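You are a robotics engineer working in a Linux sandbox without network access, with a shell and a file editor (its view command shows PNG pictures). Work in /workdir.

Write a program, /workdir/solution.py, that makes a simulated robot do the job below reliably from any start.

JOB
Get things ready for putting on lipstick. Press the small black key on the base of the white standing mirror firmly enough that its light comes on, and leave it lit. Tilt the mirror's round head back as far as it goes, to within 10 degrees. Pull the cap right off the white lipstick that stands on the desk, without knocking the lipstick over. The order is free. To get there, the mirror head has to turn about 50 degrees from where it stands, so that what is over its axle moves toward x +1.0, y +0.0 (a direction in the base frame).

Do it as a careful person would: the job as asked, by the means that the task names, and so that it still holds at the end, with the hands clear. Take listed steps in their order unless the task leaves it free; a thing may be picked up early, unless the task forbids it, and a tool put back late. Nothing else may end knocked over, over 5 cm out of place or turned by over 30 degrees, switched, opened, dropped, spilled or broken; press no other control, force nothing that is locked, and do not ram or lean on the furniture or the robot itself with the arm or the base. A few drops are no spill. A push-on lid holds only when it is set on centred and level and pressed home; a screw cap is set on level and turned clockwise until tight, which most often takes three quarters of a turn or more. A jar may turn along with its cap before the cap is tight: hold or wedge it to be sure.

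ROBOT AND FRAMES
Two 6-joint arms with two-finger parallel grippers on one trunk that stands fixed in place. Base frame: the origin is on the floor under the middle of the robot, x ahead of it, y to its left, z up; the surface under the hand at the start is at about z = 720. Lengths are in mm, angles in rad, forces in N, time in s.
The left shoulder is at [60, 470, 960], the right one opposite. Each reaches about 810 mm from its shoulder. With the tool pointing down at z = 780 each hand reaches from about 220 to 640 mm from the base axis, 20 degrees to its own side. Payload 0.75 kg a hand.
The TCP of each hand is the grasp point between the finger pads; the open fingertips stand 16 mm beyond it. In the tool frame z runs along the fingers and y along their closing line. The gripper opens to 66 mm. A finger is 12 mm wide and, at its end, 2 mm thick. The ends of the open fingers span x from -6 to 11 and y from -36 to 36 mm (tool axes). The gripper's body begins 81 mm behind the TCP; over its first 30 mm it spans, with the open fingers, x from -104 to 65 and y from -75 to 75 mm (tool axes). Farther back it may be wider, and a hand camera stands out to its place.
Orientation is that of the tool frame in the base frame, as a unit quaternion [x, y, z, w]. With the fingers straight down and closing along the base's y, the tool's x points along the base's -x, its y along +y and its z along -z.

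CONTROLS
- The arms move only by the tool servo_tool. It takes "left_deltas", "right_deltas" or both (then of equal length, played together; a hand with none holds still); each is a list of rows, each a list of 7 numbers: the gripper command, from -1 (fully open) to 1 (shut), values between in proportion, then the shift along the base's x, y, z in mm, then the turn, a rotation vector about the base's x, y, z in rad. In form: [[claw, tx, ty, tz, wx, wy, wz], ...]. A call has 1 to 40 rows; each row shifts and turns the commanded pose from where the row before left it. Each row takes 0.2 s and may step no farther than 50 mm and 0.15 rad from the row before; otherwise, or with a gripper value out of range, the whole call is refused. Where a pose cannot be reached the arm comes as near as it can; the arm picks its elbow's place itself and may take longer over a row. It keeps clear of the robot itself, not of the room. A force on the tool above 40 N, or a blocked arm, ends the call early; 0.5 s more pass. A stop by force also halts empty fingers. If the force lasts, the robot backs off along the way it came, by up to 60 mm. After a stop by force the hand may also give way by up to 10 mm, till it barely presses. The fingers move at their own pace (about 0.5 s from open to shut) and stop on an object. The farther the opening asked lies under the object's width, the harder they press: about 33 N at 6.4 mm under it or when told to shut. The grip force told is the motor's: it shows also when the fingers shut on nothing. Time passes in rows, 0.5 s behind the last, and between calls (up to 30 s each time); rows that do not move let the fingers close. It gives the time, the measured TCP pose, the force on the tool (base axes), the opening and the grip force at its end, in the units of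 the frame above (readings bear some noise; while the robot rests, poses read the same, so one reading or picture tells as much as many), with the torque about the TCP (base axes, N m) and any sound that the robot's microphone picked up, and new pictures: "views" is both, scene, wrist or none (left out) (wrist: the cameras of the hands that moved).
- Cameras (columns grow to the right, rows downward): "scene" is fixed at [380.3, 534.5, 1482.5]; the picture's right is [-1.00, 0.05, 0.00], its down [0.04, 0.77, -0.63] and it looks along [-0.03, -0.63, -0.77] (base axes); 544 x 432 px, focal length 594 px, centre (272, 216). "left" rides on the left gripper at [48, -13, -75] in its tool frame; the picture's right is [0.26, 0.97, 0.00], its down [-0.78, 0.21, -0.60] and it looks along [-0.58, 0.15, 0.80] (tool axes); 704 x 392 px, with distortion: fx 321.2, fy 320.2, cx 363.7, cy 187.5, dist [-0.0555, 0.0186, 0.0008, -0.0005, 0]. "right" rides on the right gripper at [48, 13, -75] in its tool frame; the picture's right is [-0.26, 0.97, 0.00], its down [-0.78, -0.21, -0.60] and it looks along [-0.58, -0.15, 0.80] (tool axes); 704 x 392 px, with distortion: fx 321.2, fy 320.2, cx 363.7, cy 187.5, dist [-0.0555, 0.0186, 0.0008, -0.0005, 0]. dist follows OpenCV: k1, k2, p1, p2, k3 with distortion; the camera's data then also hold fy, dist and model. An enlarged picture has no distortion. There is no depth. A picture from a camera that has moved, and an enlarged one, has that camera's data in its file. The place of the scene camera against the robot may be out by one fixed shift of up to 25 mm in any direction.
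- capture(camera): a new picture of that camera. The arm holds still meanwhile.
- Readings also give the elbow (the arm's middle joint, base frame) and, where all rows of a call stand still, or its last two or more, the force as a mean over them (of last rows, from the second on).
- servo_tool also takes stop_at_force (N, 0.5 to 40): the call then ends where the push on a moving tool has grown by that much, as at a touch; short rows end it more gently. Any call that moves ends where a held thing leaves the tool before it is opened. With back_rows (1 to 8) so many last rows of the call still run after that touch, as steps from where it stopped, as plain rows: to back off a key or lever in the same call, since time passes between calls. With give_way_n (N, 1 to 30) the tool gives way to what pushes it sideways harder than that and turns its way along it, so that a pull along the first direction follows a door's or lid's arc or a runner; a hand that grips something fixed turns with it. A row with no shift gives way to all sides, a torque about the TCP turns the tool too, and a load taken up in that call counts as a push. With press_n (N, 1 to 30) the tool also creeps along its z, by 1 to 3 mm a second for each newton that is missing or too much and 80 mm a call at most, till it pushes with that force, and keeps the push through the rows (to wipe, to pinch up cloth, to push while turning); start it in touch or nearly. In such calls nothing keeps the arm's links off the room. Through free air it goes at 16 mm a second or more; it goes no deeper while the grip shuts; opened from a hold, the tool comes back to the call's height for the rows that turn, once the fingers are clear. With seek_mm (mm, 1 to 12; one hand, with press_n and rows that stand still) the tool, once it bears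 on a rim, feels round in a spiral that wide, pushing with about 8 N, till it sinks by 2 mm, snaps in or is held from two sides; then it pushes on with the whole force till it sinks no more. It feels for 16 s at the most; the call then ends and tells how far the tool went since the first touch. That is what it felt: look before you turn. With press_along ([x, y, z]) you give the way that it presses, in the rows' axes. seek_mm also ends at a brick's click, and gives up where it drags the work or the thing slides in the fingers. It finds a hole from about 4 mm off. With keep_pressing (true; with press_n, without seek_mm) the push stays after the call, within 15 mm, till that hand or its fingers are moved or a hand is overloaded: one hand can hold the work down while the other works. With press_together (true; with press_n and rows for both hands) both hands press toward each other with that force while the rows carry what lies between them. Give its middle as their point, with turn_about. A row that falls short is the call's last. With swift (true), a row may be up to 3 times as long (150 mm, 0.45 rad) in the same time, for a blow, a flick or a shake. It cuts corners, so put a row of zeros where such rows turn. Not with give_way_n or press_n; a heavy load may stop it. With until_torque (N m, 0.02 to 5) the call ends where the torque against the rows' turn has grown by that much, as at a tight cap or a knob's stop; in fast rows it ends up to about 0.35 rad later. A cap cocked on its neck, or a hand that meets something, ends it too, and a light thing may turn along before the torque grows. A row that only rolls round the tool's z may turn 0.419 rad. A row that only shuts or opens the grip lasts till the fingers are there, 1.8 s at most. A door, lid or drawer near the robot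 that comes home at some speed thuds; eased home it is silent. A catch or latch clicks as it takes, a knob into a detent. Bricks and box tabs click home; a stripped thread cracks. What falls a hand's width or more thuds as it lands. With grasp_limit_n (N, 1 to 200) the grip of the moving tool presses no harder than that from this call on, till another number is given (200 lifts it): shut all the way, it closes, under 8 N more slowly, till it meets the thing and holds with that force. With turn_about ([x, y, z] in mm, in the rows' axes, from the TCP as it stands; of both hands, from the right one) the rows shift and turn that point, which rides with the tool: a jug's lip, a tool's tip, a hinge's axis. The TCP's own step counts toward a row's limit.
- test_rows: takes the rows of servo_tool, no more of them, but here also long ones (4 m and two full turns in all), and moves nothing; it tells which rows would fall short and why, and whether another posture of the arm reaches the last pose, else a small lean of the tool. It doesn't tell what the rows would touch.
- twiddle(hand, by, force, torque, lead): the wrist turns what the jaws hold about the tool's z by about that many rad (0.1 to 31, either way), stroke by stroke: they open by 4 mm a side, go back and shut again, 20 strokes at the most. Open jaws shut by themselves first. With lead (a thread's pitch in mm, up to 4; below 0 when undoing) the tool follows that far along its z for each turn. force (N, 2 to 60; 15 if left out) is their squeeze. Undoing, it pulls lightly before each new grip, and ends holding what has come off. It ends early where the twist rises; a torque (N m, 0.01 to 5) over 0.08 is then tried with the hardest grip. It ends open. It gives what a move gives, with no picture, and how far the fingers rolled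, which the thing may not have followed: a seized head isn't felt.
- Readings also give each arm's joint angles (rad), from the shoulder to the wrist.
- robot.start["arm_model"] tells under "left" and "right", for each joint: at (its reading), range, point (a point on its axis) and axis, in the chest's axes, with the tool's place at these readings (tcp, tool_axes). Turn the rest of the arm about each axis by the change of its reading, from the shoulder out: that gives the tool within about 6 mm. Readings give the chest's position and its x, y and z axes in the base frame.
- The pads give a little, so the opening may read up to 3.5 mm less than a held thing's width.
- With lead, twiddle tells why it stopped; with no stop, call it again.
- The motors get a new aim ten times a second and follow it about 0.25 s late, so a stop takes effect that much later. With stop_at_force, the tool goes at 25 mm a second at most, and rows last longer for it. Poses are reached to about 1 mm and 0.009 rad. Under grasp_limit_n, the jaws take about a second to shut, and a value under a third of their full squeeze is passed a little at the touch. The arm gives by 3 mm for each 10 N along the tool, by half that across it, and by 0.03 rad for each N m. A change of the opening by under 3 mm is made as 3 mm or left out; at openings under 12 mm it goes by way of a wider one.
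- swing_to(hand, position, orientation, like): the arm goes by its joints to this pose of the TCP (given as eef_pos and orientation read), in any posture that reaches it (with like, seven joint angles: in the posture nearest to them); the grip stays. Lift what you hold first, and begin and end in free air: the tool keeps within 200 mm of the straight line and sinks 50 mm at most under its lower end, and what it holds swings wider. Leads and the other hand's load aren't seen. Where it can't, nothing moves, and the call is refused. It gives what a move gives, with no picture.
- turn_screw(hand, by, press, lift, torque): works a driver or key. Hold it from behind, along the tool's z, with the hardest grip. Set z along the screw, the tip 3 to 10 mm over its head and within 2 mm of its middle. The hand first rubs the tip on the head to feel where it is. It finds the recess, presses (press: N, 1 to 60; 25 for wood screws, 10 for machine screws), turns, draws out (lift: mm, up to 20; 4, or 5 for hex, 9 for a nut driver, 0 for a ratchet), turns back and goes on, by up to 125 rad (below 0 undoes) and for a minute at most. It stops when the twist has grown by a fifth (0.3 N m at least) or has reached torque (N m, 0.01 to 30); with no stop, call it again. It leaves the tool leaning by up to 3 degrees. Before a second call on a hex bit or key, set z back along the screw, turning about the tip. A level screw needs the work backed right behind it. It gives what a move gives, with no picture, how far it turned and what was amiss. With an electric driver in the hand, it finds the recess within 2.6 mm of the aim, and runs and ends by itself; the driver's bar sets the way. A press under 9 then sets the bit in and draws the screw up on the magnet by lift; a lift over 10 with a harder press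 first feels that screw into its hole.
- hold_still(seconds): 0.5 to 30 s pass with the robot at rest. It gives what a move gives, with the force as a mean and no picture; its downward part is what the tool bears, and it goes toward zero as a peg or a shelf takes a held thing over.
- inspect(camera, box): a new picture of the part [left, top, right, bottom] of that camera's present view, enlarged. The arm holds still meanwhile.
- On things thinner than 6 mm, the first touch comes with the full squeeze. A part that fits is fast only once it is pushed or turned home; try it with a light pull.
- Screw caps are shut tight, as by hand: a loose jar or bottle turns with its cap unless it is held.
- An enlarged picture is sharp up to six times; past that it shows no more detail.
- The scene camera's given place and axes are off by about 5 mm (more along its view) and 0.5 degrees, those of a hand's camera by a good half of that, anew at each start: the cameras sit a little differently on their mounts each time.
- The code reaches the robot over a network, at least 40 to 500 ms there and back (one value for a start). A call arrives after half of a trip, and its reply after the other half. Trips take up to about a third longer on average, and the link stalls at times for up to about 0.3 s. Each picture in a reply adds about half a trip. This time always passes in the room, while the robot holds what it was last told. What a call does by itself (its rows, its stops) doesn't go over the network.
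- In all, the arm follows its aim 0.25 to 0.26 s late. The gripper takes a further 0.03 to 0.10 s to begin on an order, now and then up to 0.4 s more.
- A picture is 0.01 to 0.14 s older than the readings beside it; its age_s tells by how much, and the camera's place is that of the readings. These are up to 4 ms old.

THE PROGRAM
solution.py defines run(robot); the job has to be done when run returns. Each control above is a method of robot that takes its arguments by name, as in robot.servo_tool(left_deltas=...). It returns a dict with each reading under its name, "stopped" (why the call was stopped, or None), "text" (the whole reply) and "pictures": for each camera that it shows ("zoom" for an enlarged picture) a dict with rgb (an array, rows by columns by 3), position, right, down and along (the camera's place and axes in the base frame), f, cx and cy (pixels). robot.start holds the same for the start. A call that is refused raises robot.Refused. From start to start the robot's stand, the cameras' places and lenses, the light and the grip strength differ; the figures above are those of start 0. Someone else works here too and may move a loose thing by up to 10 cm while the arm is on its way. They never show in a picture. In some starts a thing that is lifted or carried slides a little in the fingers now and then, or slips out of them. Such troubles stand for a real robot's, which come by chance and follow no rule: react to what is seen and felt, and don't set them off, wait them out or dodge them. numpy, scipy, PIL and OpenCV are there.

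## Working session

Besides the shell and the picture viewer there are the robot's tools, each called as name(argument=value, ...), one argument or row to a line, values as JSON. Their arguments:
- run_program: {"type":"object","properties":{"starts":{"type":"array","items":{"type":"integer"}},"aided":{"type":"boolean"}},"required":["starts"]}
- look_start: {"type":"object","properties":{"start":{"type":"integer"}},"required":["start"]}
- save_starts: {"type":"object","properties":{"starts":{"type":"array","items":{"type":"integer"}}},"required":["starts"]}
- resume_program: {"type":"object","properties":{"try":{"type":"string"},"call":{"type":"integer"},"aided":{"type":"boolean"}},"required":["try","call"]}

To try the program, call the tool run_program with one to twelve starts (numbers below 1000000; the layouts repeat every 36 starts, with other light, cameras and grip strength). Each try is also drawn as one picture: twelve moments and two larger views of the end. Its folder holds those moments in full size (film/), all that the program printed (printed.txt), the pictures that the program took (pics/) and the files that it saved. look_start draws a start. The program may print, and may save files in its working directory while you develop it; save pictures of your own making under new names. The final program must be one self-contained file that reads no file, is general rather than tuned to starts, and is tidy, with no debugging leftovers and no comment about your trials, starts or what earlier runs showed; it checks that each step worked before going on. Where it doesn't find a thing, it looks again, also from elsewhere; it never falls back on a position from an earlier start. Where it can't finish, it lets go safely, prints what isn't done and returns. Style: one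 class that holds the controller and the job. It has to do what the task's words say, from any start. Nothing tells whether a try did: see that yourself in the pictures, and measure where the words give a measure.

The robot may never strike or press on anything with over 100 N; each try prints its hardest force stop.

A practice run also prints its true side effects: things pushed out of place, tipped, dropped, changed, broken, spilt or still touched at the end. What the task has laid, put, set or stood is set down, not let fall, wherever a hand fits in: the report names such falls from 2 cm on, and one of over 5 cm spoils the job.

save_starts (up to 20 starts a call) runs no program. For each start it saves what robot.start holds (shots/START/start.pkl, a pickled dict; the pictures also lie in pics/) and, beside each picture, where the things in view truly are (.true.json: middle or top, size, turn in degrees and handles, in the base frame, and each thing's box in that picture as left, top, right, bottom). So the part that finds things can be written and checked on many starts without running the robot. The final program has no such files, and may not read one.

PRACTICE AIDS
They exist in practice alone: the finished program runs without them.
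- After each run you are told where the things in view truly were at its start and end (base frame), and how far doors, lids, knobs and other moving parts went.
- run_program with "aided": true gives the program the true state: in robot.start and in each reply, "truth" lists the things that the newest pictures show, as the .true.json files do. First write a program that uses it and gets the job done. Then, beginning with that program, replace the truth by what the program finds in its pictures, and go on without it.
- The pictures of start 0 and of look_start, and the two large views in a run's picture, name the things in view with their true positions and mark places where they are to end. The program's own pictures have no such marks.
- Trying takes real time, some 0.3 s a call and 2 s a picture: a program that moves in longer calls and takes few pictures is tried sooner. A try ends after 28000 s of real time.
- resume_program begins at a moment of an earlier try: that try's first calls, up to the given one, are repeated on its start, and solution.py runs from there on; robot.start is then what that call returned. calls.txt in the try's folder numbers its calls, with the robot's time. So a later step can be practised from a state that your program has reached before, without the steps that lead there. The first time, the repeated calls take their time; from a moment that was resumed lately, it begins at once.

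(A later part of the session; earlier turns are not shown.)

```bash
cd /workdir && ls && cat mk.sh && wc -l src/* && cat src/a_head* src/b_kin* src/c_move*
```

```text
dev
mk.sh
mont.py
pics
runs
shots
solution.py
src
src_v1
start0
tr.py
v
#!/bin/bash
# build solution.py: parts + optional dev files
cd /workdir; cat src/a_head.py src/b_kin.py src/c_move.py src/d_vis.py src/e_plan.py src/f_job.py "$@" > solution.py; python -c "import ast;ast.parse(open('solution.py').read())"
  175 src/a_head.py
   60 src/b_kin.py
   75 src/c_move.py
  300 src/d_vis.py
  110 src/e_plan.py
  352 src/f_job.py
 1072 total
"""Lights the standing mirror, uncaps the lipstick and tilts the mirror's head back.

The joint readings have unknown zero offsets, so one Kalman filter estimates them together with the
places of the things, by matching the things' outlines to edges in the hand cameras' pictures.
Lengths are in mm, angles in rad unless a name or comment says degrees.
"""
import cv2
import numpy as np
from scipy.spatial import KDTree
from scipy.spatial.distance import cdist
from scipy.spatial.transform import Rotation

AHEAD, LEFT, UP = np.eye(3)
HANDS = ("left", "right")
SIDE = {"left": 1, "right": -1}

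# The arm and its gripper.
JOINTS = [0, 1, 3, 4, 5, 6]                      # the readings that belong to moving joints
BENT = np.array([0, 0, np.pi / 2, 0, 0, 0])      # reference posture of the kinematic model
STIFFNESS = np.array([43, 265, 227, 10, 37, 10]) * 1e3   # N mm per rad
PLAY = np.array([2.5, 17, 9, 4, 7, 7]) * 1e-3    # how far a joint's aim must lead before friction lets it move
FULL_OPEN, NARROW = 66.0, 32.0
SHELF_X, SHELF_Z = 200.0, 835.0                  # the front and top of the robot's own stand
HIGH_X, HIGH_Z = 270.0, 1050.0                   # where the hands wait and look over the desk
TIP = np.array([7.0, 0.0, 17.0])                 # the fingertips' corner on the camera's side
FINGER_EDGES = [((12.8, 14.8, -10.0), (7.1, 4.0, 17.0)),   # y counts outward from the pad
                ((7.1, 0.0, 17.0), (-2.05, 0.0, 17.1)),
                ((-2.05, 0.0, 17.1), (-8.75, 1.85, -1.4))]
FINGER_HULLS = [[(7.1, 0, 17), (7.1, 4, 17), (-2, 0, 17), (26, 0, -48), (26, 22, -48), (-26, 0, -48)],
                [(x, y, z) for x, z in ((19, -27), (0, -27), (-26, -55), (24, -66)) for y in (0, 27)]]

# The things, from their foot on the desk; the mirror's x points to its back, its y along the axle.
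DESK_Z = 720.0
KEY = np.array([-42.0, 0.0, 18.0])
AXLE = np.array([0.0, 0.0, 210.0])
KEY_R, BASE_R, BASE_H, HEAD_R, GLASS_R, HEAD_HALF = 8.6, 66.2, 16.0, 90.2, 69.7, 8.3
POST_Y, BAR_Z, TUBE_R = 105.1, 31.5, 9.2
FULL_TILT = np.radians(60)
STICK_R, BAND_Z, BODY_H, CAP_H, SLEEVE_R, SLEEVE_H = 9.0, 23.3, 29.0, 44.0, 7.0, 36.0
STICK_H = BODY_H + CAP_H
HOLD, PULL = (5.0, 3.5), (57.0, 3.0)             # grasps: height of the fingertips' corner, and how far past the axis
CAP_ASIDE = 65.0                                 # how far from the lipstick its cap is stood
CLUTTER_H = 70.0                                 # the height taken for whatever else stands near the lipstick
BRIGHTER, WARMER = np.eye(3)[:2]                 # how a picture's tones change outward across an edge

# The filter's state, with the spread of each entry before anything is seen. An arm's entries are its joint zeros,
# shoulder shift, tool shift, tool turn and camera shift. The left waist and shoulder define the frame.
JOINT_SPREAD, HAND_SPREAD = [.012, .012, .07, .03, .02], [1] * 3 + [.006] * 3 + [3] * 3
SPREAD = {"left": [1e-4] + JOINT_SPREAD + [.01] * 3 + HAND_SPREAD,
          "right": [.035] + JOINT_SPREAD + [20, 4, 3] + HAND_SPREAD,
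          "desk": [6],
          "mirror": [150, 150, .2, .15],             # x, y, yaw, tilt of the head
          "stick": [150, 150, .2, .004, .004]}       # x, y, height, lean about x and y
NUDGE = {"mirror": [8, 8, .05, .05], "stick": [3, 3, 0, 0, 0], "body": [3, 3, 0, 0, 0]}


def unit(v):
    return v / np.maximum(np.linalg.norm(v, axis=-1, keepdims=True), 1e-12)


def dot(a, b):
    return np.sum(a * b, axis=-1)


def apply(matrix, v):
    return np.einsum("...ij,...j->...i", matrix, v)


def transposed(matrix):
    return np.swapaxes(matrix, -1, -2)


def turn(vector):
    """Rotation matrices of rotation vectors."""
    vector = np.asarray(vector, float)
    return Rotation.from_rotvec(vector.reshape(-1, 3)).as_matrix().reshape(vector.shape + (3,))


def turn_between(start, end):
    """Rotation vectors, in base axes, that lead from one orientation to another."""
    step = end @ transposed(start)
    return Rotation.from_matrix(step.reshape(-1, 3, 3)).as_rotvec().reshape(step.shape[:-1])


def angle_about(axis, a, b):
    return np.arctan2(dot(np.cross(a, b), axis), dot(a, b) - dot(a, axis) * dot(b, axis))


def heading(azimuth):
    a = np.radians(azimuth)
    return np.stack([np.cos(a), np.sin(a), 0 * a], -1)


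def pointing(azimuth, pitch):
    """Tool axes with the fingers heading to azimuth, pitch below level (degrees), the camera underneath."""
    azimuth, pitch = np.broadcast_arrays(azimuth, np.radians(pitch))
    z = heading(azimuth) * np.cos(pitch)[..., None] - UP * np.sin(pitch)[..., None]
    y = heading(azimuth + 90)
    return np.stack([np.cross(y, z), y, z], -1)


def spokes(axis, count):
    a = np.arange(count)[:, None] * 2 * np.pi / count
    return np.cos(a) * np.cross(LEFT, axis) + np.sin(a) * LEFT


def circle(centre, axis, radius, count):
    """Points and tangents of a circle whose axis is square to y."""
    out = spokes(axis, count)
    return centre + radius * out, np.cross(axis, out)


def disc_outline(centre, axis, radius, half, edge, eye, count):
    """Silhouette of a thick disc with rounded edges."""
    out = spokes(axis, count)
    sight = eye - centre - radius * out
    rise = np.arctan(-dot(sight, out) / (dot(sight, axis) + 1e-9))[:, None]
    points = (radius - edge + edge * np.cos(rise)) * out + (np.sign(rise) * (half - edge) + edge * np.sin(rise)) * axis
    return centre + points, np.cross(axis, out)


def rod_outline(start, end, radius, eye, count):
    """The two silhouette lines of a round rod."""
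    start, end = np.asarray(start, float), np.asarray(end, float)
    along = unit(end - start)
    sight = eye - start - dot(eye - start, along) * along
    near = min(radius / np.linalg.norm(sight), 1.0)
    front, side = near * unit(sight), np.sqrt(1 - near ** 2) * np.cross(along, unit(sight))
    line = np.linspace(start, end, count)
    points = np.vstack([line + radius * (front + side), line + radius * (front - side)])
    return points, np.repeat([along, -along], count, axis=0)


def cylinder_distance(points, centre, axis, radius, half):
    along = dot(points - centre, axis)
    out = np.sqrt(np.maximum(dot(points - centre, points - centre) - along ** 2, 0)) - radius
    along = np.abs(along) - half
    return np.hypot(np.maximum(out, 0), np.maximum(along, 0)) + np.minimum(np.maximum(out, along), 0)


def other(hand):
    return HANDS[1 - HANDS.index(hand)]


def sample(image, uv):
    """Bilinear values of an image at any array of pixel places."""
    flat = uv.reshape(-1, uv.shape[-2], 2).astype(np.float32)
    values = cv2.remap(image, flat[..., 0], flat[..., 1], cv2.INTER_LINEAR, borderMode=cv2.BORDER_REPLICATE)
    return values.reshape(uv.shape[:-1] + image.shape[2:])


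class LipstickJob:
    """The controller of both arms and the job's three steps. A step that can't go on raises RuntimeError."""

    def __init__(self, robot):
        self.robot = robot
        self.reply = robot.start
        self.random = np.random.default_rng(0)
        self.arms = {hand: self.read_arm(hand) for hand in HANDS}
        self.opening = dict.fromkeys(HANDS, FULL_OPEN)
        self.slack, self.load = ({hand: np.zeros(6) for hand in HANDS} for _ in range(2))
        self.push = dict.fromkeys(HANDS, 0.0)
        ends = np.cumsum([len(spread) for spread in SPREAD.values()])
        self.slot = {name: np.arange(end - len(SPREAD[name]), end) for name, end in zip(SPREAD, ends)}
        self.slot.update(head=self.slot["mirror"], body=self.slot["stick"])
        self.state = np.zeros(ends[-1])
        self.state[self.slot["desk"]] = DESK_Z
        self.state[self.slot["mirror"][3]] = FULL_TILT - np.radians(50)
        self.cov = np.diag(np.concatenate(list(SPREAD.values())) ** 2)
        self.known = set()
        self.views = []                              # the latest few pictures
        self.sounds = ""
        self.key_force = 0                           # the least force of the next press on the key
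        self.cap_spot = None                         # where the cap is stood, once it has been pulled

    # ---------------------------------------------------------------- kinematics

    def read_arm(self, hand):
        """The arm's model, brought to the reference posture, and its camera's nominal mount."""
        start = self.robot.start
        model, chest = start["arm_model"][hand], np.array(start["chest position"])
        arm = {"at": np.array(model["at"])[JOINTS], "range": np.array(model["range"])[JOINTS],
               "points": np.array(model["point"])[JOINTS] + chest, "axes": unit(np.array(model["axis"])[JOINTS]),
               "tcp": np.array(model["tcp"]) + chest,
               "frame": Rotation.from_matrix(np.array(model["tool_axes"]).T).as_matrix()}
        picture = start["pictures"][hand]
        lens = Rotation.from_matrix(np.c_[picture["right"], picture["down"], picture["along"]]).as_matrix()
        arm["eye"], arm["lens"] = arm["frame"].T @ (picture["position"] - arm["tcp"]), arm["frame"].T @ lens
        arm["tcp"], arm["frame"], arm["points"], arm["axes"] = self.chain(arm, BENT)
        arm["at"] = BENT
        return arm

    @staticmethod
    def chain(arm, q):
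        """TCP, tool axes, joint points and joint axes of the nominal arm at joint angles q."""
        steps = turn((q - arm["at"])[..., None] * arm["axes"])
        frame, shift = np.broadcast_to(np.eye(3), q.shape[:-1] + (3, 3)), np.zeros(q.shape[:-1] + (3,))
        points, axes = [], []
        for j, (point, axis) in enumerate(zip(arm["points"], arm["axes"])):
            points.append(frame @ point + shift)
            axes.append(frame @ axis)
            frame = frame @ steps[..., j, :, :]
            shift = points[-1] - frame @ point
        return frame @ arm["tcp"] + shift, frame @ arm["frame"], np.stack(points, -2), np.stack(axes, -2)

    def joints(self, hand):
        return np.array(self.reply[hand + "_joint angles"])[JOINTS]

    def pose(self, hand, q=None, state=None):
        """Where the tool truly is at joint readings q, as far as the filter knows."""
        fault = (self.state if state is None else state)[self.slot[hand]]
        tcp, frame, _, _ = self.chain(self.arms[hand], (self.joints(hand) if q is None else q) + fault[:6])
        return tcp + fault[6:9] + frame @ fault[9:12], frame @ turn(fault[12:15])

    def solve(self, hand, tcp, frame):
        """Joint readings that truly put the tool at a pose, and by how many rad they keep off limits and singularities."""
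        arm, fault = self.arms[hand], self.state[self.slot[hand]]
        axes, (_, shoulder, elbow, _, wrist, _) = arm["axes"], arm["points"]
        frame = frame @ turn(-fault[12:15])
        reach = tcp - fault[6:9] - frame @ (fault[9:12] + arm["frame"].T @ (arm["tcp"] - wrist)) - shoulder
        upper, fore = elbow - shoulder, wrist - elbow
        waist = angle_about(axes[0], wrist - shoulder, reach)
        cosine = (dot(reach, reach) - upper @ upper - fore @ fore) / (2 * np.linalg.norm(upper) * np.linalg.norm(fore))
        bend = np.arccos(np.clip(cosine, -1, 1)) - angle_about(axes[2], upper, fore)
        swung, bent = turn(waist[..., None] * axes[0]), turn(bend[..., None] * axes[2])
        lift = angle_about(axes[1], upper + bent @ fore, apply(transposed(swung), reach))
        basis = np.c_[axes[3], axes[4], np.cross(axes[3], axes[4])]
        m = transposed(swung @ turn(lift[..., None] * axes[1]) @ bent @ basis) @ frame @ arm["frame"].T @ basis
        roll, spin = np.arctan2(m[..., 1, 0], -m[..., 2, 0]), np.arctan2(m[..., 0, 1], m[..., 0, 2])
        flex = np.arccos(np.clip(m[..., 0, 0], -1, 1))
        q = np.stack(np.broadcast_arrays(waist, lift, bend, roll, flex, spin * np.sign(axes[5] @ axes[3])), -1)
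        q = q + BENT - fault[:6]
        room = np.minimum(q - arm["range"][:, 0], arm["range"][:, 1] - q).min(-1)
        return q, np.minimum(room, np.minimum(q[..., 4] - .15, q[..., 2] - .2))

    # ---------------------------------------------------------------- moving

    def sag(self, hand, q, push):
        """How far the joints' aims must lead for the fingertips to push upward with a force (N)."""
        tcp, frame, points, axes = self.chain(self.arms[hand], q)
        return push * np.cross(axes, tcp + frame @ TIP - points)[:, 2] / STIFFNESS

    def servo(self, hand, steps):
        """Plays steps of the tool, each split up as far as a row's limits ask."""
        parts = np.ceil(np.maximum(np.linalg.norm(steps[:, :3], axis=1) / 45, np.linalg.norm(steps[:, 3:], axis=1) / .14))
        parts = np.maximum(parts, 1).astype(int)
        steps = np.repeat(steps / parts[:, None], parts, axis=0)
        rows = np.c_[np.full(len(steps), 1 - 2 * self.opening[hand] / FULL_OPEN), steps].tolist()
        for first in range(0, len(rows), 40):
            self.reply = self.robot.servo_tool(**{hand + "_deltas": rows[first:first + 40]})
            self.sounds += "".join(line for line in self.reply["text"].splitlines() if line.startswith("heard"))
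            if self.reply["stopped"]:
                self.slack[hand], self.load[hand], self.push[hand] = np.zeros(6), np.zeros(6), 0.0
                raise RuntimeError(f"the {hand} hand {self.reply['stopped']}")

    def follow(self, hand, path, push=0.0):
        """Sends an arm through joint readings, making up for the joints' play, and ends with an upward push (N)."""
        q, slack = self.joints(hand), self.slack[hand]
        aims = [q + slack + self.load[hand]]
        forces = np.linspace(self.push[hand], push, len(path) + 1)[1:]
        for point, step, force in zip(path, np.diff([q, *path], axis=0), forces):
            slack, load = np.clip(slack + 12 * step, -PLAY, PLAY), self.sag(hand, point, force)
            aims.append(point + slack + load)
        tcps, frames, _, _ = self.chain(self.arms[hand], np.array(aims))
        self.servo(hand, np.c_[np.diff(tcps, axis=0), turn_between(frames[:-1], frames[1:])])
        self.push[hand], self.load[hand] = push, load
        self.slack[hand] = np.clip(aims[-1] - load - self.joints(hand), -PLAY, PLAY)

    def miss(self, hand, q):
        """How far the fingertips are from where joint readings q would put them; a degree counts as a millimetre."""
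        (tcp, wanted), (frame, axes) = self.pose(hand, np.array([self.joints(hand), q]))
        return max(np.linalg.norm(tcp - wanted + (frame - axes) @ TIP), np.degrees(np.linalg.norm(turn_between(frame, axes))))

    def settle(self, hand, q, tolerance=1.0):
        """Corrects what is missing to joint readings q. The joints stick and slip, so the tolerance widens with each try."""
        for leeway in np.linspace(1, 2.4, 8):
            if self.miss(hand, q) < tolerance * leeway:
                break
            self.follow(hand, [q], self.push[hand])

    def slide(self, hand, tcp, frame, pace=8.0, push=0.0, tolerance=1.0):
        """Moves the tool along a straight line, by pace mm a row."""
        start, axes = self.pose(hand)
        swing = turn_between(axes, frame)
        count = int(max(np.linalg.norm(tcp - start), 250 * np.linalg.norm(swing), 1.5 * abs(push - self.push[hand])) / pace) + 1
        shares = np.linspace(0, 1, count + 1)[1:, None]
        path, room = self.solve(hand, start + shares * (tcp - start), turn(shares * swing) @ axes)
        if room[-1] < -.1:
            raise RuntimeError(f"the {hand} hand can't reach {np.round(tcp)}")
        self.follow(hand, path, push)
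        self.settle(hand, path[-1], tolerance)

    def shift(self, hand, step, **options):
        tcp, frame = self.pose(hand)
        self.slide(hand, tcp + step, frame, **options)

    def grip(self, hand, opening):
        self.opening[hand] = opening
        self.servo(hand, np.zeros((3, 6)))

    def holds(self, hand):
        return self.opening[hand] == 0 and 12 < self.reply[hand + "_opening"] < 22

    def seize(self, hand, what):
        """Shuts the fingers in two stages, so that they meet a thing gently."""
        self.grip(hand, 26)
        self.grip(hand, 0)
        if not self.holds(hand):
            raise RuntimeError(f"the {hand} hand missed {what}")
```

```bash
cd /workdir && cat src/d_vis* src/e_plan*
```

```text
    # ---------------------------------------------------------------- the things

    def desk(self):
        return self.state[self.slot["desk"]][0]

    def place(self, thing, state=None):
        """The foot and the axes of a thing."""
        state = self.state if state is None else state
        values, desk = state[self.slot[thing]], state[self.slot["desk"]][0]
        if thing in ("mirror", "head"):
            return np.array([values[0], values[1], desk]), turn(values[2] * UP)
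        return values[:3] + desk * UP, turn([values[3], values[4], 0])

    def tilt(self):
        return self.state[self.slot["mirror"]][3]

    @staticmethod
    def head_outline(eye, back, count):
        return disc_outline(AXLE - .5 * back, back, HEAD_R, HEAD_HALF, 3.2, eye, count)

    def mirror_outline(self, eye, tilt):
        back = turn(tilt * LEFT) @ AHEAD
        parts = [circle(KEY - .7 * UP, UP, KEY_R, 16),
                 disc_outline(BASE_H / 2 * UP, UP, BASE_R, BASE_H / 2, 2.3, eye, 48),
                 rod_outline([0, -80, BAR_Z], [0, 80, BAR_Z], TUBE_R, eye, 10),
                 rod_outline([0, POST_Y, 70], [0, POST_Y, 195], TUBE_R, eye, 10),
                 rod_outline([0, -POST_Y, 70], [0, -POST_Y, 195], TUBE_R, eye, 10),
                 self.head_outline(eye, back, 48),
                 circle(AXLE - HEAD_HALF * back, back, GLASS_R, 48)]
        points, tangents = map(np.vstack, zip(*parts))
        part = np.repeat(np.arange(len(parts)), [len(p) for p, _ in parts])
        sight = eye - points
        faces = np.sort((dot(AXLE - points, back) + np.array([[-1], [1]]) * HEAD_HALF) / (sight @ back + 1e-9), axis=0)
        share = np.clip(dot(AXLE - points, sight) / dot(sight, sight), *faces)
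        behind_head = (share > 0) & (np.linalg.norm(points + share[:, None] * sight - AXLE, axis=1) < HEAD_R + 4)
        share = -points[:, 0] / (sight[:, 0] + 1e-9)
        _, y, z = np.abs(points + share[:, None] * sight - BAR_Z * UP).T
        behind_bar = (share > 0) & (z < 16) & (y < POST_Y + TUBE_R)
        hidden = behind_head & (part < 5) | behind_bar & (part < 2) | (part == 6) & (unit(AXLE - eye) @ back < .3)
        return points, tangents, np.zeros_like(points), ~hidden

    @staticmethod
    def tube_outline(eye, height, rings):
        """An upright tube of the lipstick's width, with the near halves of rings, given as height: change of tone."""
        parts = [rod_outline(2 * UP, (height - 2) * UP, STICK_R, eye, max(int(height / 4), 8))]
        parts += [circle(z * UP, UP, STICK_R - .2, 20) for z in rings]
        points, tangents = map(np.vstack, zip(*parts))
        changes = np.repeat([WARMER, *rings.values()], [len(p) for p, _ in parts], axis=0)
        shown = dot(points[:, :2], unit(eye[:2])) > .4 * STICK_R
        shown[:len(parts[0][0])] = True
        if eye[2] > STICK_H + 25:
            shown |= points[:, 2] == STICK_H
        return points, tangents, changes, shown

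    def outline(self, view, thing, state):
        """A thing's edges in the base frame: points, tangents, changes of tone (zero for any), and which face the camera."""
        if thing == "fingers":
            foot, axes = self.pose(view["hand"], view["q"], state)
            lines = [(np.add(line, [0, view["half"], 0]) * [1, side, 1])[::side]
                     for side in (1, -1) for line in FINGER_EDGES]
            points = np.vstack([np.linspace(a, b, 14)[2:-2] for a, b in lines])
            tangents = np.repeat([unit(b - a) for a, b in lines], 10, axis=0)
            return foot + points @ axes.T, tangents @ axes.T, np.tile(BRIGHTER, (len(points), 1)), np.ones(len(points), bool)
        foot, axes = self.place(thing, state)
        eye = axes.T @ (self.camera(view, state)[0] - foot)
        if thing == "mirror":
            points, tangents, *rest = self.mirror_outline(eye, state[self.slot[thing]][3])
        elif thing == "head":
            points, tangents = self.head_outline(eye, turn(state[self.slot[thing]][3] * LEFT) @ AHEAD, 80)
            rest = np.zeros_like(points), np.ones(len(points), bool)
        elif thing == "body":
            points, tangents, *rest = self.tube_outline(eye, BAND_Z, {0: WARMER, BAND_Z: -WARMER})
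        else:
            rings = {0: WARMER, BAND_Z: -WARMER, BODY_H: WARMER, STICK_H: WARMER / 2 - BRIGHTER}
            points, tangents, *rest = self.tube_outline(eye, STICK_H, rings)
        return foot + points @ axes.T, tangents @ axes.T, *rest

    # ---------------------------------------------------------------- pictures

    def camera(self, view, state=None):
        state = self.state if state is None else state
        arm, (tcp, frame) = self.arms[view["hand"]], self.pose(view["hand"], view["q"], state)
        return tcp + frame @ (arm["eye"] + state[self.slot[view["hand"]]][15:]), frame @ arm["lens"]

    def project(self, view, points, state=None):
        """Pixel places of base-frame points; what lies behind the camera lands far outside the picture."""
        eye, axes = self.camera(view, state)
        local, picture = (points - eye) @ axes, view["picture"]
        depth = np.maximum(local[..., 2], 1e-3)
        x, y = local[..., 0] / depth, local[..., 1] / depth
        k1, k2, p1, p2, k3 = picture.get("dist", np.zeros(5))
        r = np.minimum(x * x + y * y, 4)
        grow = 1 + r * (k1 + r * (k2 + r * k3))
        x, y = x * grow + p1 * 2 * x * y + p2 * (r + 2 * x * x), y * grow + p1 * (r + 2 * y * y) + p2 * 2 * x * y
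        uv = np.stack([picture["cx"] + picture["f"] * x, picture["cy"] + picture.get("fy", picture["f"]) * y], -1)
        return np.where(local[..., 2:] > 5, np.clip(uv, -1e4, 1e4), -1e4)

    @staticmethod
    def lookup(image, uv, layer=Ellipsis):
        """Nearest pixel values; zero outside the picture."""
        u, v = np.moveaxis(np.round(uv).astype(int), -1, 0)
        rows, columns = image.shape[-2:]
        inside = (u >= 2) & (u < columns - 2) & (v >= 2) & (v < rows - 2)
        return image[layer, np.clip(v, 0, rows - 1), np.clip(u, 0, columns - 1)] * inside

    def make_view(self, hand, picture):
        """A picture with its joint readings, its log brightness and colour, and the part that no gripper hides."""
        logs = np.log(cv2.GaussianBlur(picture["rgb"].astype(np.float32), (0, 0), .8) + 12)
        red, green, blue = np.moveaxis(logs, -1, 0)
        view = {"hand": hand, "picture": picture, "q": self.joints(hand), "half": self.reply[hand + "_opening"] / 2,
                "tones": np.dstack([logs.mean(2), 1.5 * (red - blue), 1.5 * green - .75 * (red + blue)]),
                "glare": cv2.dilate(np.uint8(picture["rgb"].min(2) > 245), np.ones((9, 9))),
                "free": np.ones(red.shape, bool), "edges": {}, "found": set()}
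        if hand not in self.known and self.match(view, "fingers"):
            self.known.add(hand)
        hidden = np.zeros(red.shape, np.uint8)
        tcp, frame = self.pose(hand)
        for side in (1, -1):
            for hull in FINGER_HULLS:
                corners = self.project(view, tcp + (np.add(hull, view["half"] * LEFT) * [1, side, 1]) @ frame.T)
                cv2.fillConvexPoly(hidden, cv2.convexHull(corners.astype(np.int32)), 1)
        centres, radii = self.hand_balls(other(hand))
        distances = np.linalg.norm(centres - self.camera(view)[0], axis=1)
        for (u, v), radius in zip(self.project(view, centres), picture["f"] * radii / distances):
            cv2.circle(hidden, (int(u), int(v)), int(radius) + 1, 1, -1)
        view["free"] = cv2.dilate(hidden, np.ones((9, 9))) == 0
        return view

    @staticmethod
    def edge_layers(view, width):
        """For each of 8 directions, how much more edge lies within width pixels than is usual thereabouts."""
        if width not in view["edges"]:
            du, dv = (cv2.Sobel(view["tones"], cv2.CV_32F, *order, scale=1 / 8) for order in ((1, 0), (0, 1)))
            layers = []
            for angle in np.arange(8) * np.pi / 8:
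                c, s = float(np.cos(angle)), float(np.sin(angle))
                edge = np.linalg.norm(c * du + s * dv, axis=2) - 1.5 * np.linalg.norm(c * dv - s * du, axis=2)
                edge = cv2.dilate(np.clip(edge / .04, 0, 1) * view["free"], np.ones((width, width)))
                edge = cv2.GaussianBlur(edge, (0, 0), width / 2)
                layers.append((edge - .7 * cv2.blur(edge, (6 * width, 6 * width))) * view["free"])
            view["edges"][width] = np.array(layers)
        return view["edges"][width]

    @staticmethod
    def nearest_edges(view, uv, normals, changes, reach):
        """Offset along each normal to the likeliest edge, and that edge's strength."""
        steps = np.arange(-reach - 1.5, reach + 1.51, .5)
        line = uv[:, None] + steps[:, None] * normals[:, None]
        along = 1.5 * normals[:, None, ::-1] * [-1, 1]
        profile = sum(sample(view["tones"], line + side * along) for side in (-1, 0, 1)) / 3
        slope, steps = (profile[:, 4:] - profile[:, :-4]) / 2, steps[3:-3]
        slope = np.maximum(dot(slope, changes[:, None]), 0) + np.linalg.norm(slope, axis=2) * (.35 if changes.any() else 1)
        before, here, after = slope[:, :-2], slope[:, 1:-1], slope[:, 2:]
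        peaks = here * (here >= before) * (here > after)
        best = np.arange(len(uv)), np.argmax(np.minimum(peaks, .05 + peaks / 4) * np.exp(-(steps / reach) ** 2), axis=1)
        fine = (before - after)[best] / np.minimum((before - 2 * here + after)[best], -1e-9) / 4
        return steps[best[1]] + np.clip(fine, -.5, .5), peaks[best]

    def linearise(self, view, thing, state, entries):
        """The seen outline's pixels, normals, changes of tone and expected errors, and how it moves with entries of the state."""
        points, tangents, changes, shown = self.outline(view, thing, state)
        uv = self.project(view, points, state)
        shown = shown & self.lookup(view["free"], uv)
        normals = unit(self.project(view, points + .2 * tangents, state) - uv)[:, ::-1] * [-1, 1]
        slopes = []
        for entry in entries:
            nudged = state + 1e-5 * (np.arange(len(state)) == entry)
            slopes.append((self.project(view, self.outline(view, thing, nudged)[0], nudged) - uv) / 1e-5)
        blur = np.clip(170 / np.linalg.norm(points - self.camera(view, state)[0], axis=1), 1, 1 if thing == "fingers" else 2)
        blur = np.maximum(blur, 2 * self.lookup(view["glare"], uv))
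        return uv[shown], normals[shown], changes[shown], blur[shown], np.stack(slopes, -1)[shown]

    def rough_fit(self, view, thing, prior, own, entries):
        """The best of many random states about the prior, judged by the edges near the outline."""
        state = prior.copy()
        for width, shrink in ((11, 1.2), (7, .4), (4, .15)):
            uv, normals, _, _, slopes = self.linearise(view, thing, state, entries)
            draws = shrink * self.random.normal(size=(3000, len(entries))) @ np.linalg.cholesky(own).T
            shifts = np.einsum("pck,dk->dpc", slopes, draws, optimize=True)
            if len(uv) and shifts.std() > width / 8:
                layer = np.round(np.arctan2(normals[:, 1], normals[:, 0]) * 8 / np.pi).astype(int) % 8
                scores = self.lookup(self.edge_layers(view, width), uv + shifts, layer).sum(1)
                state[entries] += draws[np.argmax(scores)]
        return state

    def fine_fit(self, view, thing, state, prior, cov, entries, least):
        """Iterated Kalman update from state. Gives the share of the outline that lies on edges, the state and its covariance."""
        for reach in (7, 6, 5, 4, 3, 3):
            uv, normals, changes, blur, slopes = self.linearise(view, thing, state, entries)
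            if len(uv) < least:
                return 0.0, prior, cov
            offsets, strength = self.nearest_edges(view, uv, normals, changes, reach)
            weights = np.sqrt(np.minimum(strength / .04, 1) / (1 + (4 * offsets / reach / blur) ** 2)) / blur
            rows = np.zeros((len(uv), len(state)))
            rows[:, entries] = np.einsum("pc,pck->pk", normals, slopes) * weights[:, None]
            gain = np.linalg.solve(rows @ cov @ rows.T + np.eye(len(uv)), rows @ cov).T
            state = prior + gain @ (weights * offsets + rows @ (state - prior))
        change = (state - prior)[entries]
        plausible = change @ np.linalg.solve(cov[np.ix_(entries, entries)], change) < 60
        cov = cov - gain @ rows @ cov
        hits = (np.abs(offsets) < 1.2 * blur) & (strength > .012)
        dazzled = ~hits & (self.lookup(view["glare"], uv) > 0)
        return plausible * hits.sum() / (len(uv) - dazzled.sum() / 2), state, (cov + cov.T) / 2

    def align(self, view, thing, prior, cov, least=None):
        """Fits a thing's outline to the picture, from the prior and, if that isn't convincing, from a wider search."""
        arm = self.slot[view["hand"]]
        entries = arm[15:] if thing == "fingers" else np.r_[arm, self.slot["desk"], self.slot[thing]]
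        least = least or (60 if thing == "mirror" else 24)
        fits = [self.fine_fit(view, thing, prior, prior, cov, entries, least)]
        if fits[0][0] < .85:
            start = self.rough_fit(view, thing, prior, cov[np.ix_(entries, entries)], entries)
            fits.append(self.fine_fit(view, thing, start, prior, cov, entries, least))
        return max(fits, key=lambda fit: fit[0])

    def loosen(self, entries, spread):
        """Tells the filter that these entries may have changed by about so much."""
        self.cov[entries, entries] += np.square(spread)

    def match(self, view, thing):
        """Looks for a thing where it is expected, or nudged a little from there, and learns from it if it is found."""
        fit = self.align(view, thing, self.state, self.cov)
        if fit[0] < .8 and thing in NUDGE:
            cov, entries = self.cov.copy(), self.slot[thing]
            cov[entries, entries] += np.square(NUDGE[thing])
            fit = max(fit, self.align(view, thing, self.state, cov), key=lambda result: result[0] + .1 * (result is fit))
        return self.accept(view, thing, *fit)

    def accept(self, view, thing, share, state, cov):
        if share < (.68 if thing in ("mirror", "fingers") else .6):
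            return False
        self.state, self.cov = state, cov
        self.known.add(thing)
        view["found"].add(thing)
        return True

    def likeness(self, view, thing, spots, state=None):
        """From 0 to 1, how well the colours at each spot on the desk fit the mirror's key or the capped lipstick."""
        def tones(offsets):
            uv = self.project(view, spots[:, None] + offsets, state)
            values = sample(view["tones"], uv)
            return values[..., 0], values[..., 1], self.lookup(view["free"], uv)

        if thing == "mirror":
            (key, _, seen), (base, warmth, clear) = tones(KEY[2] * UP + 6 * spokes(UP, 8)), tones(BASE_H * UP + 15 * spokes(UP, 12))
            marks = [(np.sort(base, axis=1)[:, 1] - key.mean(1)) / .8, seen.all(1), clear.mean(1),
                     (self.desk_warmth(view) - warmth.mean(1)) / .2]
        else:
            eye = self.camera(view, state)[0]
            front = unit((eye - spots) * [1, 1, 0])[:, None] * STICK_R
            side = np.cross(UP, front)
            _, wall, clear = tones(front + np.linspace(BODY_H + 6, STICK_H - 4, 5)[:, None] * UP)
            _, band, shown = tones(front + np.linspace(BAND_Z, BODY_H, 4)[:, None] * UP)
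            _, body, _ = tones(front + np.array([[14], [18]]) * UP)
            flanks = [tones(sign * 1.5 * side + np.array([[6], [16], [30]]) * UP)[1] for sign in (1, -1)]
            marks = [clear.mean(1), shown.all(1), (band.max(1) - np.maximum(wall.mean(1), body.mean(1))) / .15]
            marks += [(flank.max(1) - wall.max(1)) / .15 for flank in flanks]
            if eye[2] > self.desk() + STICK_H + 25:
                lid, warmth, seen = tones(STICK_H * UP + 5.5 * spokes(UP, 8))
                marks += [seen.mean(1), (lid.min(1) - 4.9) / .3, 1.3 - np.ptp(lid, axis=1) / .3,
                          (self.desk_warmth(view) - warmth.max(1)) / .2]
        return np.prod(np.clip(marks, 0, 1), axis=0)

    def desk_spots(self, view, pitch):
        """A grid of places on the desk, as far as the picture shows them."""
        spots = np.mgrid[180:750:pitch, -500:500:pitch].reshape(2, -1).T @ np.eye(2, 3) + self.desk() * UP
        return spots[self.lookup(view["free"], self.project(view, spots))]

    def desk_warmth(self, view):
        if "warmth" not in view:
            warmth = self.lookup(view["tones"][..., 1], self.project(view, self.desk_spots(view, 10)))
            view["warmth"] = np.percentile(warmth, 70) if len(warmth) else 0.0
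        return view["warmth"]

    def search(self, view, thing):
        """Looks for a thing anywhere in the picture, whatever was known of its place."""
        entries, fits = self.slot[thing], []
        cov = self.cov.copy()
        cov[entries, :] = cov[:, entries] = 0
        cov[entries, entries] = np.square(SPREAD[thing])
        spots = self.desk_spots(view, 3)
        scores = np.concatenate([self.likeness(view, thing, part) for part in np.array_split(spots, 4) if len(part)] + [[]])
        while len(fits) < 4 and scores.max(initial=0) > .1 and not (fits and fits[-1][0] > .85):
            spot = spots[np.argmax(scores)]
            scores[np.linalg.norm(spots - spot, axis=1) < 12] = 0
            state, mark = self.state.copy(), KEY if thing == "mirror" else 30 * UP
            state[entries] = np.r_[spot[:2] - mark[:2], (0, self.tilt()) if thing == "mirror" else (0, 0, 0)]

            def mark_pixel(values):
                foot, axes = self.place(thing, values)
                return self.project(view, foot + axes @ mark, values)

            rows = np.array([mark_pixel(state + nudge) - mark_pixel(state) for nudge in 1e-5 * np.eye(len(state))]).T / 1e-5
            pinned = cov - cov @ rows.T @ np.linalg.solve(rows @ cov @ rows.T + 16 * np.eye(2), rows @ cov)
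            share, state, after = self.align(view, thing, state, (pinned + pinned.T) / 2)
            if thing == "stick":
                share *= self.likeness(view, thing, self.place(thing, state)[0][None], state)[0] > .3
            fits.append((share, state, after))
        return bool(fits) and self.accept(view, thing, *max(fits, key=lambda fit: fit[0]))

    # ---------------------------------------------------------------- clearances

    def hand_balls(self, hand, q=None, opening=None):
        """Centres and radii of balls that cover a hand and its forearm, as it stands or at joint readings q."""
        q = self.joints(hand) if q is None else q
        opening = self.reply[hand + "_opening"] if opening is None else opening
        balls = [(x, y, -94, 17) for x in (-15, 15) for y in np.linspace(-62, 62, 7)]
        balls += [(-82, 0, -112, 30), (-45, 0, -112, 20), (52, 13 if hand == "right" else -13, -82, 14)]
        balls += [(0, 0, z, 36) for z in (-130, -165, -200)]
        for z in (15, 9, 2, -7, -18, -31, -46, -65):
            width, radius = min(4.6 + .36 * (17 - z), 26), min(1.5 + .12 * (17 - z), 9)
            balls += [(2.5 + x * (width - radius), side * (opening / 2 + radius), z, radius)
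                      for x in (-1, 1) for side in (-1, 1)]
        balls = np.array(balls)
        tcp, frame = self.pose(hand, q)
        points = self.chain(self.arms[hand], q + self.state[self.slot[hand]][:6])[2]
        forearm = np.linspace(points[..., 4, :], points[..., 2, :], 7, axis=-2)[..., 1:, :]
        centres = np.concatenate([tcp[..., None, :] + balls[:, :3] @ transposed(frame), forearm], -2)
        return centres, np.r_[balls[:, 3], [30] * 6]

    def solids(self):
        """The known things as named cylinders: centre, axis, radius and half length."""
        solids = []
        if "mirror" in self.known:
            foot, axes = self.place("mirror")
            back = turn(self.tilt() * LEFT) @ AHEAD
            parts = [("base", BASE_H / 2 * UP, UP, BASE_R, BASE_H / 2), ("head", AXLE, back, HEAD_R, HEAD_HALF),
                     ("yoke", BAR_Z * UP, LEFT, TUBE_R, POST_Y)]
            for side in (-LEFT, LEFT):
                parts += [("yoke", POST_Y * side + 126 * UP, UP, TUBE_R, 96), ("yoke", AXLE + POST_Y * side, LEFT, 10, 16)]
            solids += [(name, foot + axes @ centre, axes @ axis, *size) for name, centre, axis, *size in parts]
        if "stick" in self.known:
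            solids.append(("stick", self.place("stick")[0] + STICK_H / 2 * UP, UP, STICK_R, STICK_H / 2))
        if self.cap_spot is not None:
            solids.append(("cap", self.cap_spot + CAP_H / 2 * UP, UP, STICK_R, CAP_H / 2))
        return solids

    def gap(self, hand, q, opening=None, skip=()):
        """The smallest gap round a hand at any array of joint readings, leaving out what skip names."""
        centres, radii = self.hand_balls(hand, q, opening)
        x, _, z = np.moveaxis(centres, -1, 0)
        gaps = [np.maximum(x - SHELF_X, z - SHELF_Z), z - self.desk() + 15 * ("desk" in skip)]
        gaps += [cylinder_distance(centres, *shape) for name, *shape in self.solids() if name not in skip]
        if other(hand) not in skip:
            gaps.append(self.ball_distance(centres, *self.hand_balls(other(hand))))
        return (np.min(gaps, axis=0) - radii).min(-1)

    @staticmethod
    def ball_distance(points, centres, radii):
        distances = cdist(points.reshape(-1, 3), centres) - radii
        return distances.min(1).reshape(points.shape[:-1])

    def map_clutter(self):
        """The places on the desk that the latest pictures show, but none of them as bare wood."""
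        cells = np.moveaxis(np.mgrid[230:750:5, -500:500:5], 0, -1) @ np.eye(2, 3) + self.desk() * UP
        seen, bare = np.zeros((2, *cells.shape[:2]), bool)
        for view in self.views:
            brightness, warmth, _ = cv2.split(view["tones"])
            smooth = cv2.morphologyEx(brightness, cv2.MORPH_GRADIENT, np.ones((3, 3))) < .08
            wood = cv2.erode(np.uint8(view["free"] & smooth & (warmth > .6 * self.desk_warmth(view))), np.ones((5, 5)))
            uv = self.project(view, cells)
            seen |= self.lookup(view["free"], uv)
            bare |= self.lookup(wood > 0, uv)
        for thing, radius in (("mirror", BASE_R), ("stick", STICK_R)):
            bare |= np.linalg.norm(cells - self.place(thing)[0], axis=-1) < radius + 20
        taken = cv2.morphologyEx(np.uint8(seen & ~bare), cv2.MORPH_OPEN, np.ones((3, 3)))
        return KDTree(cells[taken > 0, :2])

    def clutter_gap(self, hand, q, clutter):
        centres, radii = self.hand_balls(hand, q, NARROW)
        beside = clutter.query(centres[..., :2], distance_upper_bound=80)[0]
        return (np.hypot(beside, np.maximum(centres[..., 2] - self.desk() - CLUTTER_H, 0)) - radii).min(-1)

    def travel(self, hand, goal):
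        """Goes to joint readings by the shortest clear way, directly or through one other posture."""
        start, limits = self.joints(hand), self.arms[hand]["range"]
        ends = self.gap(hand, np.array([start, goal]))
        best = -np.inf, None
        for spread, count in ((0, 1), (.1, 60), (.25, 200), (.45, 400)):
            vias = (start + goal) / 2 + spread * self.random.normal(size=(count, 6)) * [.7, 1, 1, 1, 1, .5]
            vias = np.clip(vias, np.maximum(limits[:, 0], [-9, -9, .2, -9, .25, -9]), limits[:, 1])
            ways = np.concatenate([np.linspace(start, vias, 11, axis=1), np.linspace(vias, goal, 11, axis=1)[:, 1:]], 1)
            tcps, frames = self.pose(hand, ways)
            lengths = np.linalg.norm(np.diff(tcps, axis=1), axis=2)
            lengths = np.maximum(lengths, 250 * np.linalg.norm(turn_between(frames[:, :-1], frames[:, 1:]), axis=2))
            gone = np.c_[np.zeros(count), np.cumsum(lengths, axis=1)]
            wanted = np.minimum(30, np.minimum(ends[0] - 3 + .2 * gone, ends[1] - 3 + .2 * (gone[:, -1:] - gone)))
            lack = np.maximum(wanted - self.gap(hand, ways), 0).max(1)
            pick = np.argmax(-lack - gone[:, -1] / 100)
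            best = max(best, (-lack[pick], ways[pick], gone[pick]), key=lambda way: way[0])
            if best[0] > -2:
                break
        lack, way, gone = best
        if lack < -15:
            raise RuntimeError(f"the {hand} hand has no clear way")
        marks = np.linspace(0, gone[-1], int(gone[-1] / 28) + 3)[1:]
        self.follow(hand, np.transpose([np.interp(marks, gone, joint) for joint in way.T]))

    def gaze(self, hand, target, azimuth, pitch, distance):
        """Clear joint readings that show a target between the open fingertips, as nearly as possible in the way asked."""
        turns, leans, zooms = (grid.ravel() for grid in np.mgrid[-60:61:10, -24:25:8, 0:5])
        frames, eye = pointing(azimuth + turns, pitch + leans), self.arms[hand]["eye"]
        sight = eye + (distance + 35 * zooms[:, None]) * unit(TIP * UP - eye)
        q, room = self.solve(hand, target - apply(frames, sight), frames)
        lack = np.maximum(30 - self.gap(hand, q), 0)
        costs = np.abs(turns) / 10 + np.abs(leans) / 6 + 2 * zooms + lack / 2 + 100 * ((room < .1) | (lack > 18))
        if costs.min() >= 100:
            raise RuntimeError(f"the {hand} hand can't get a view of {np.round(target)}")
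        return q[np.argmin(costs)]
```

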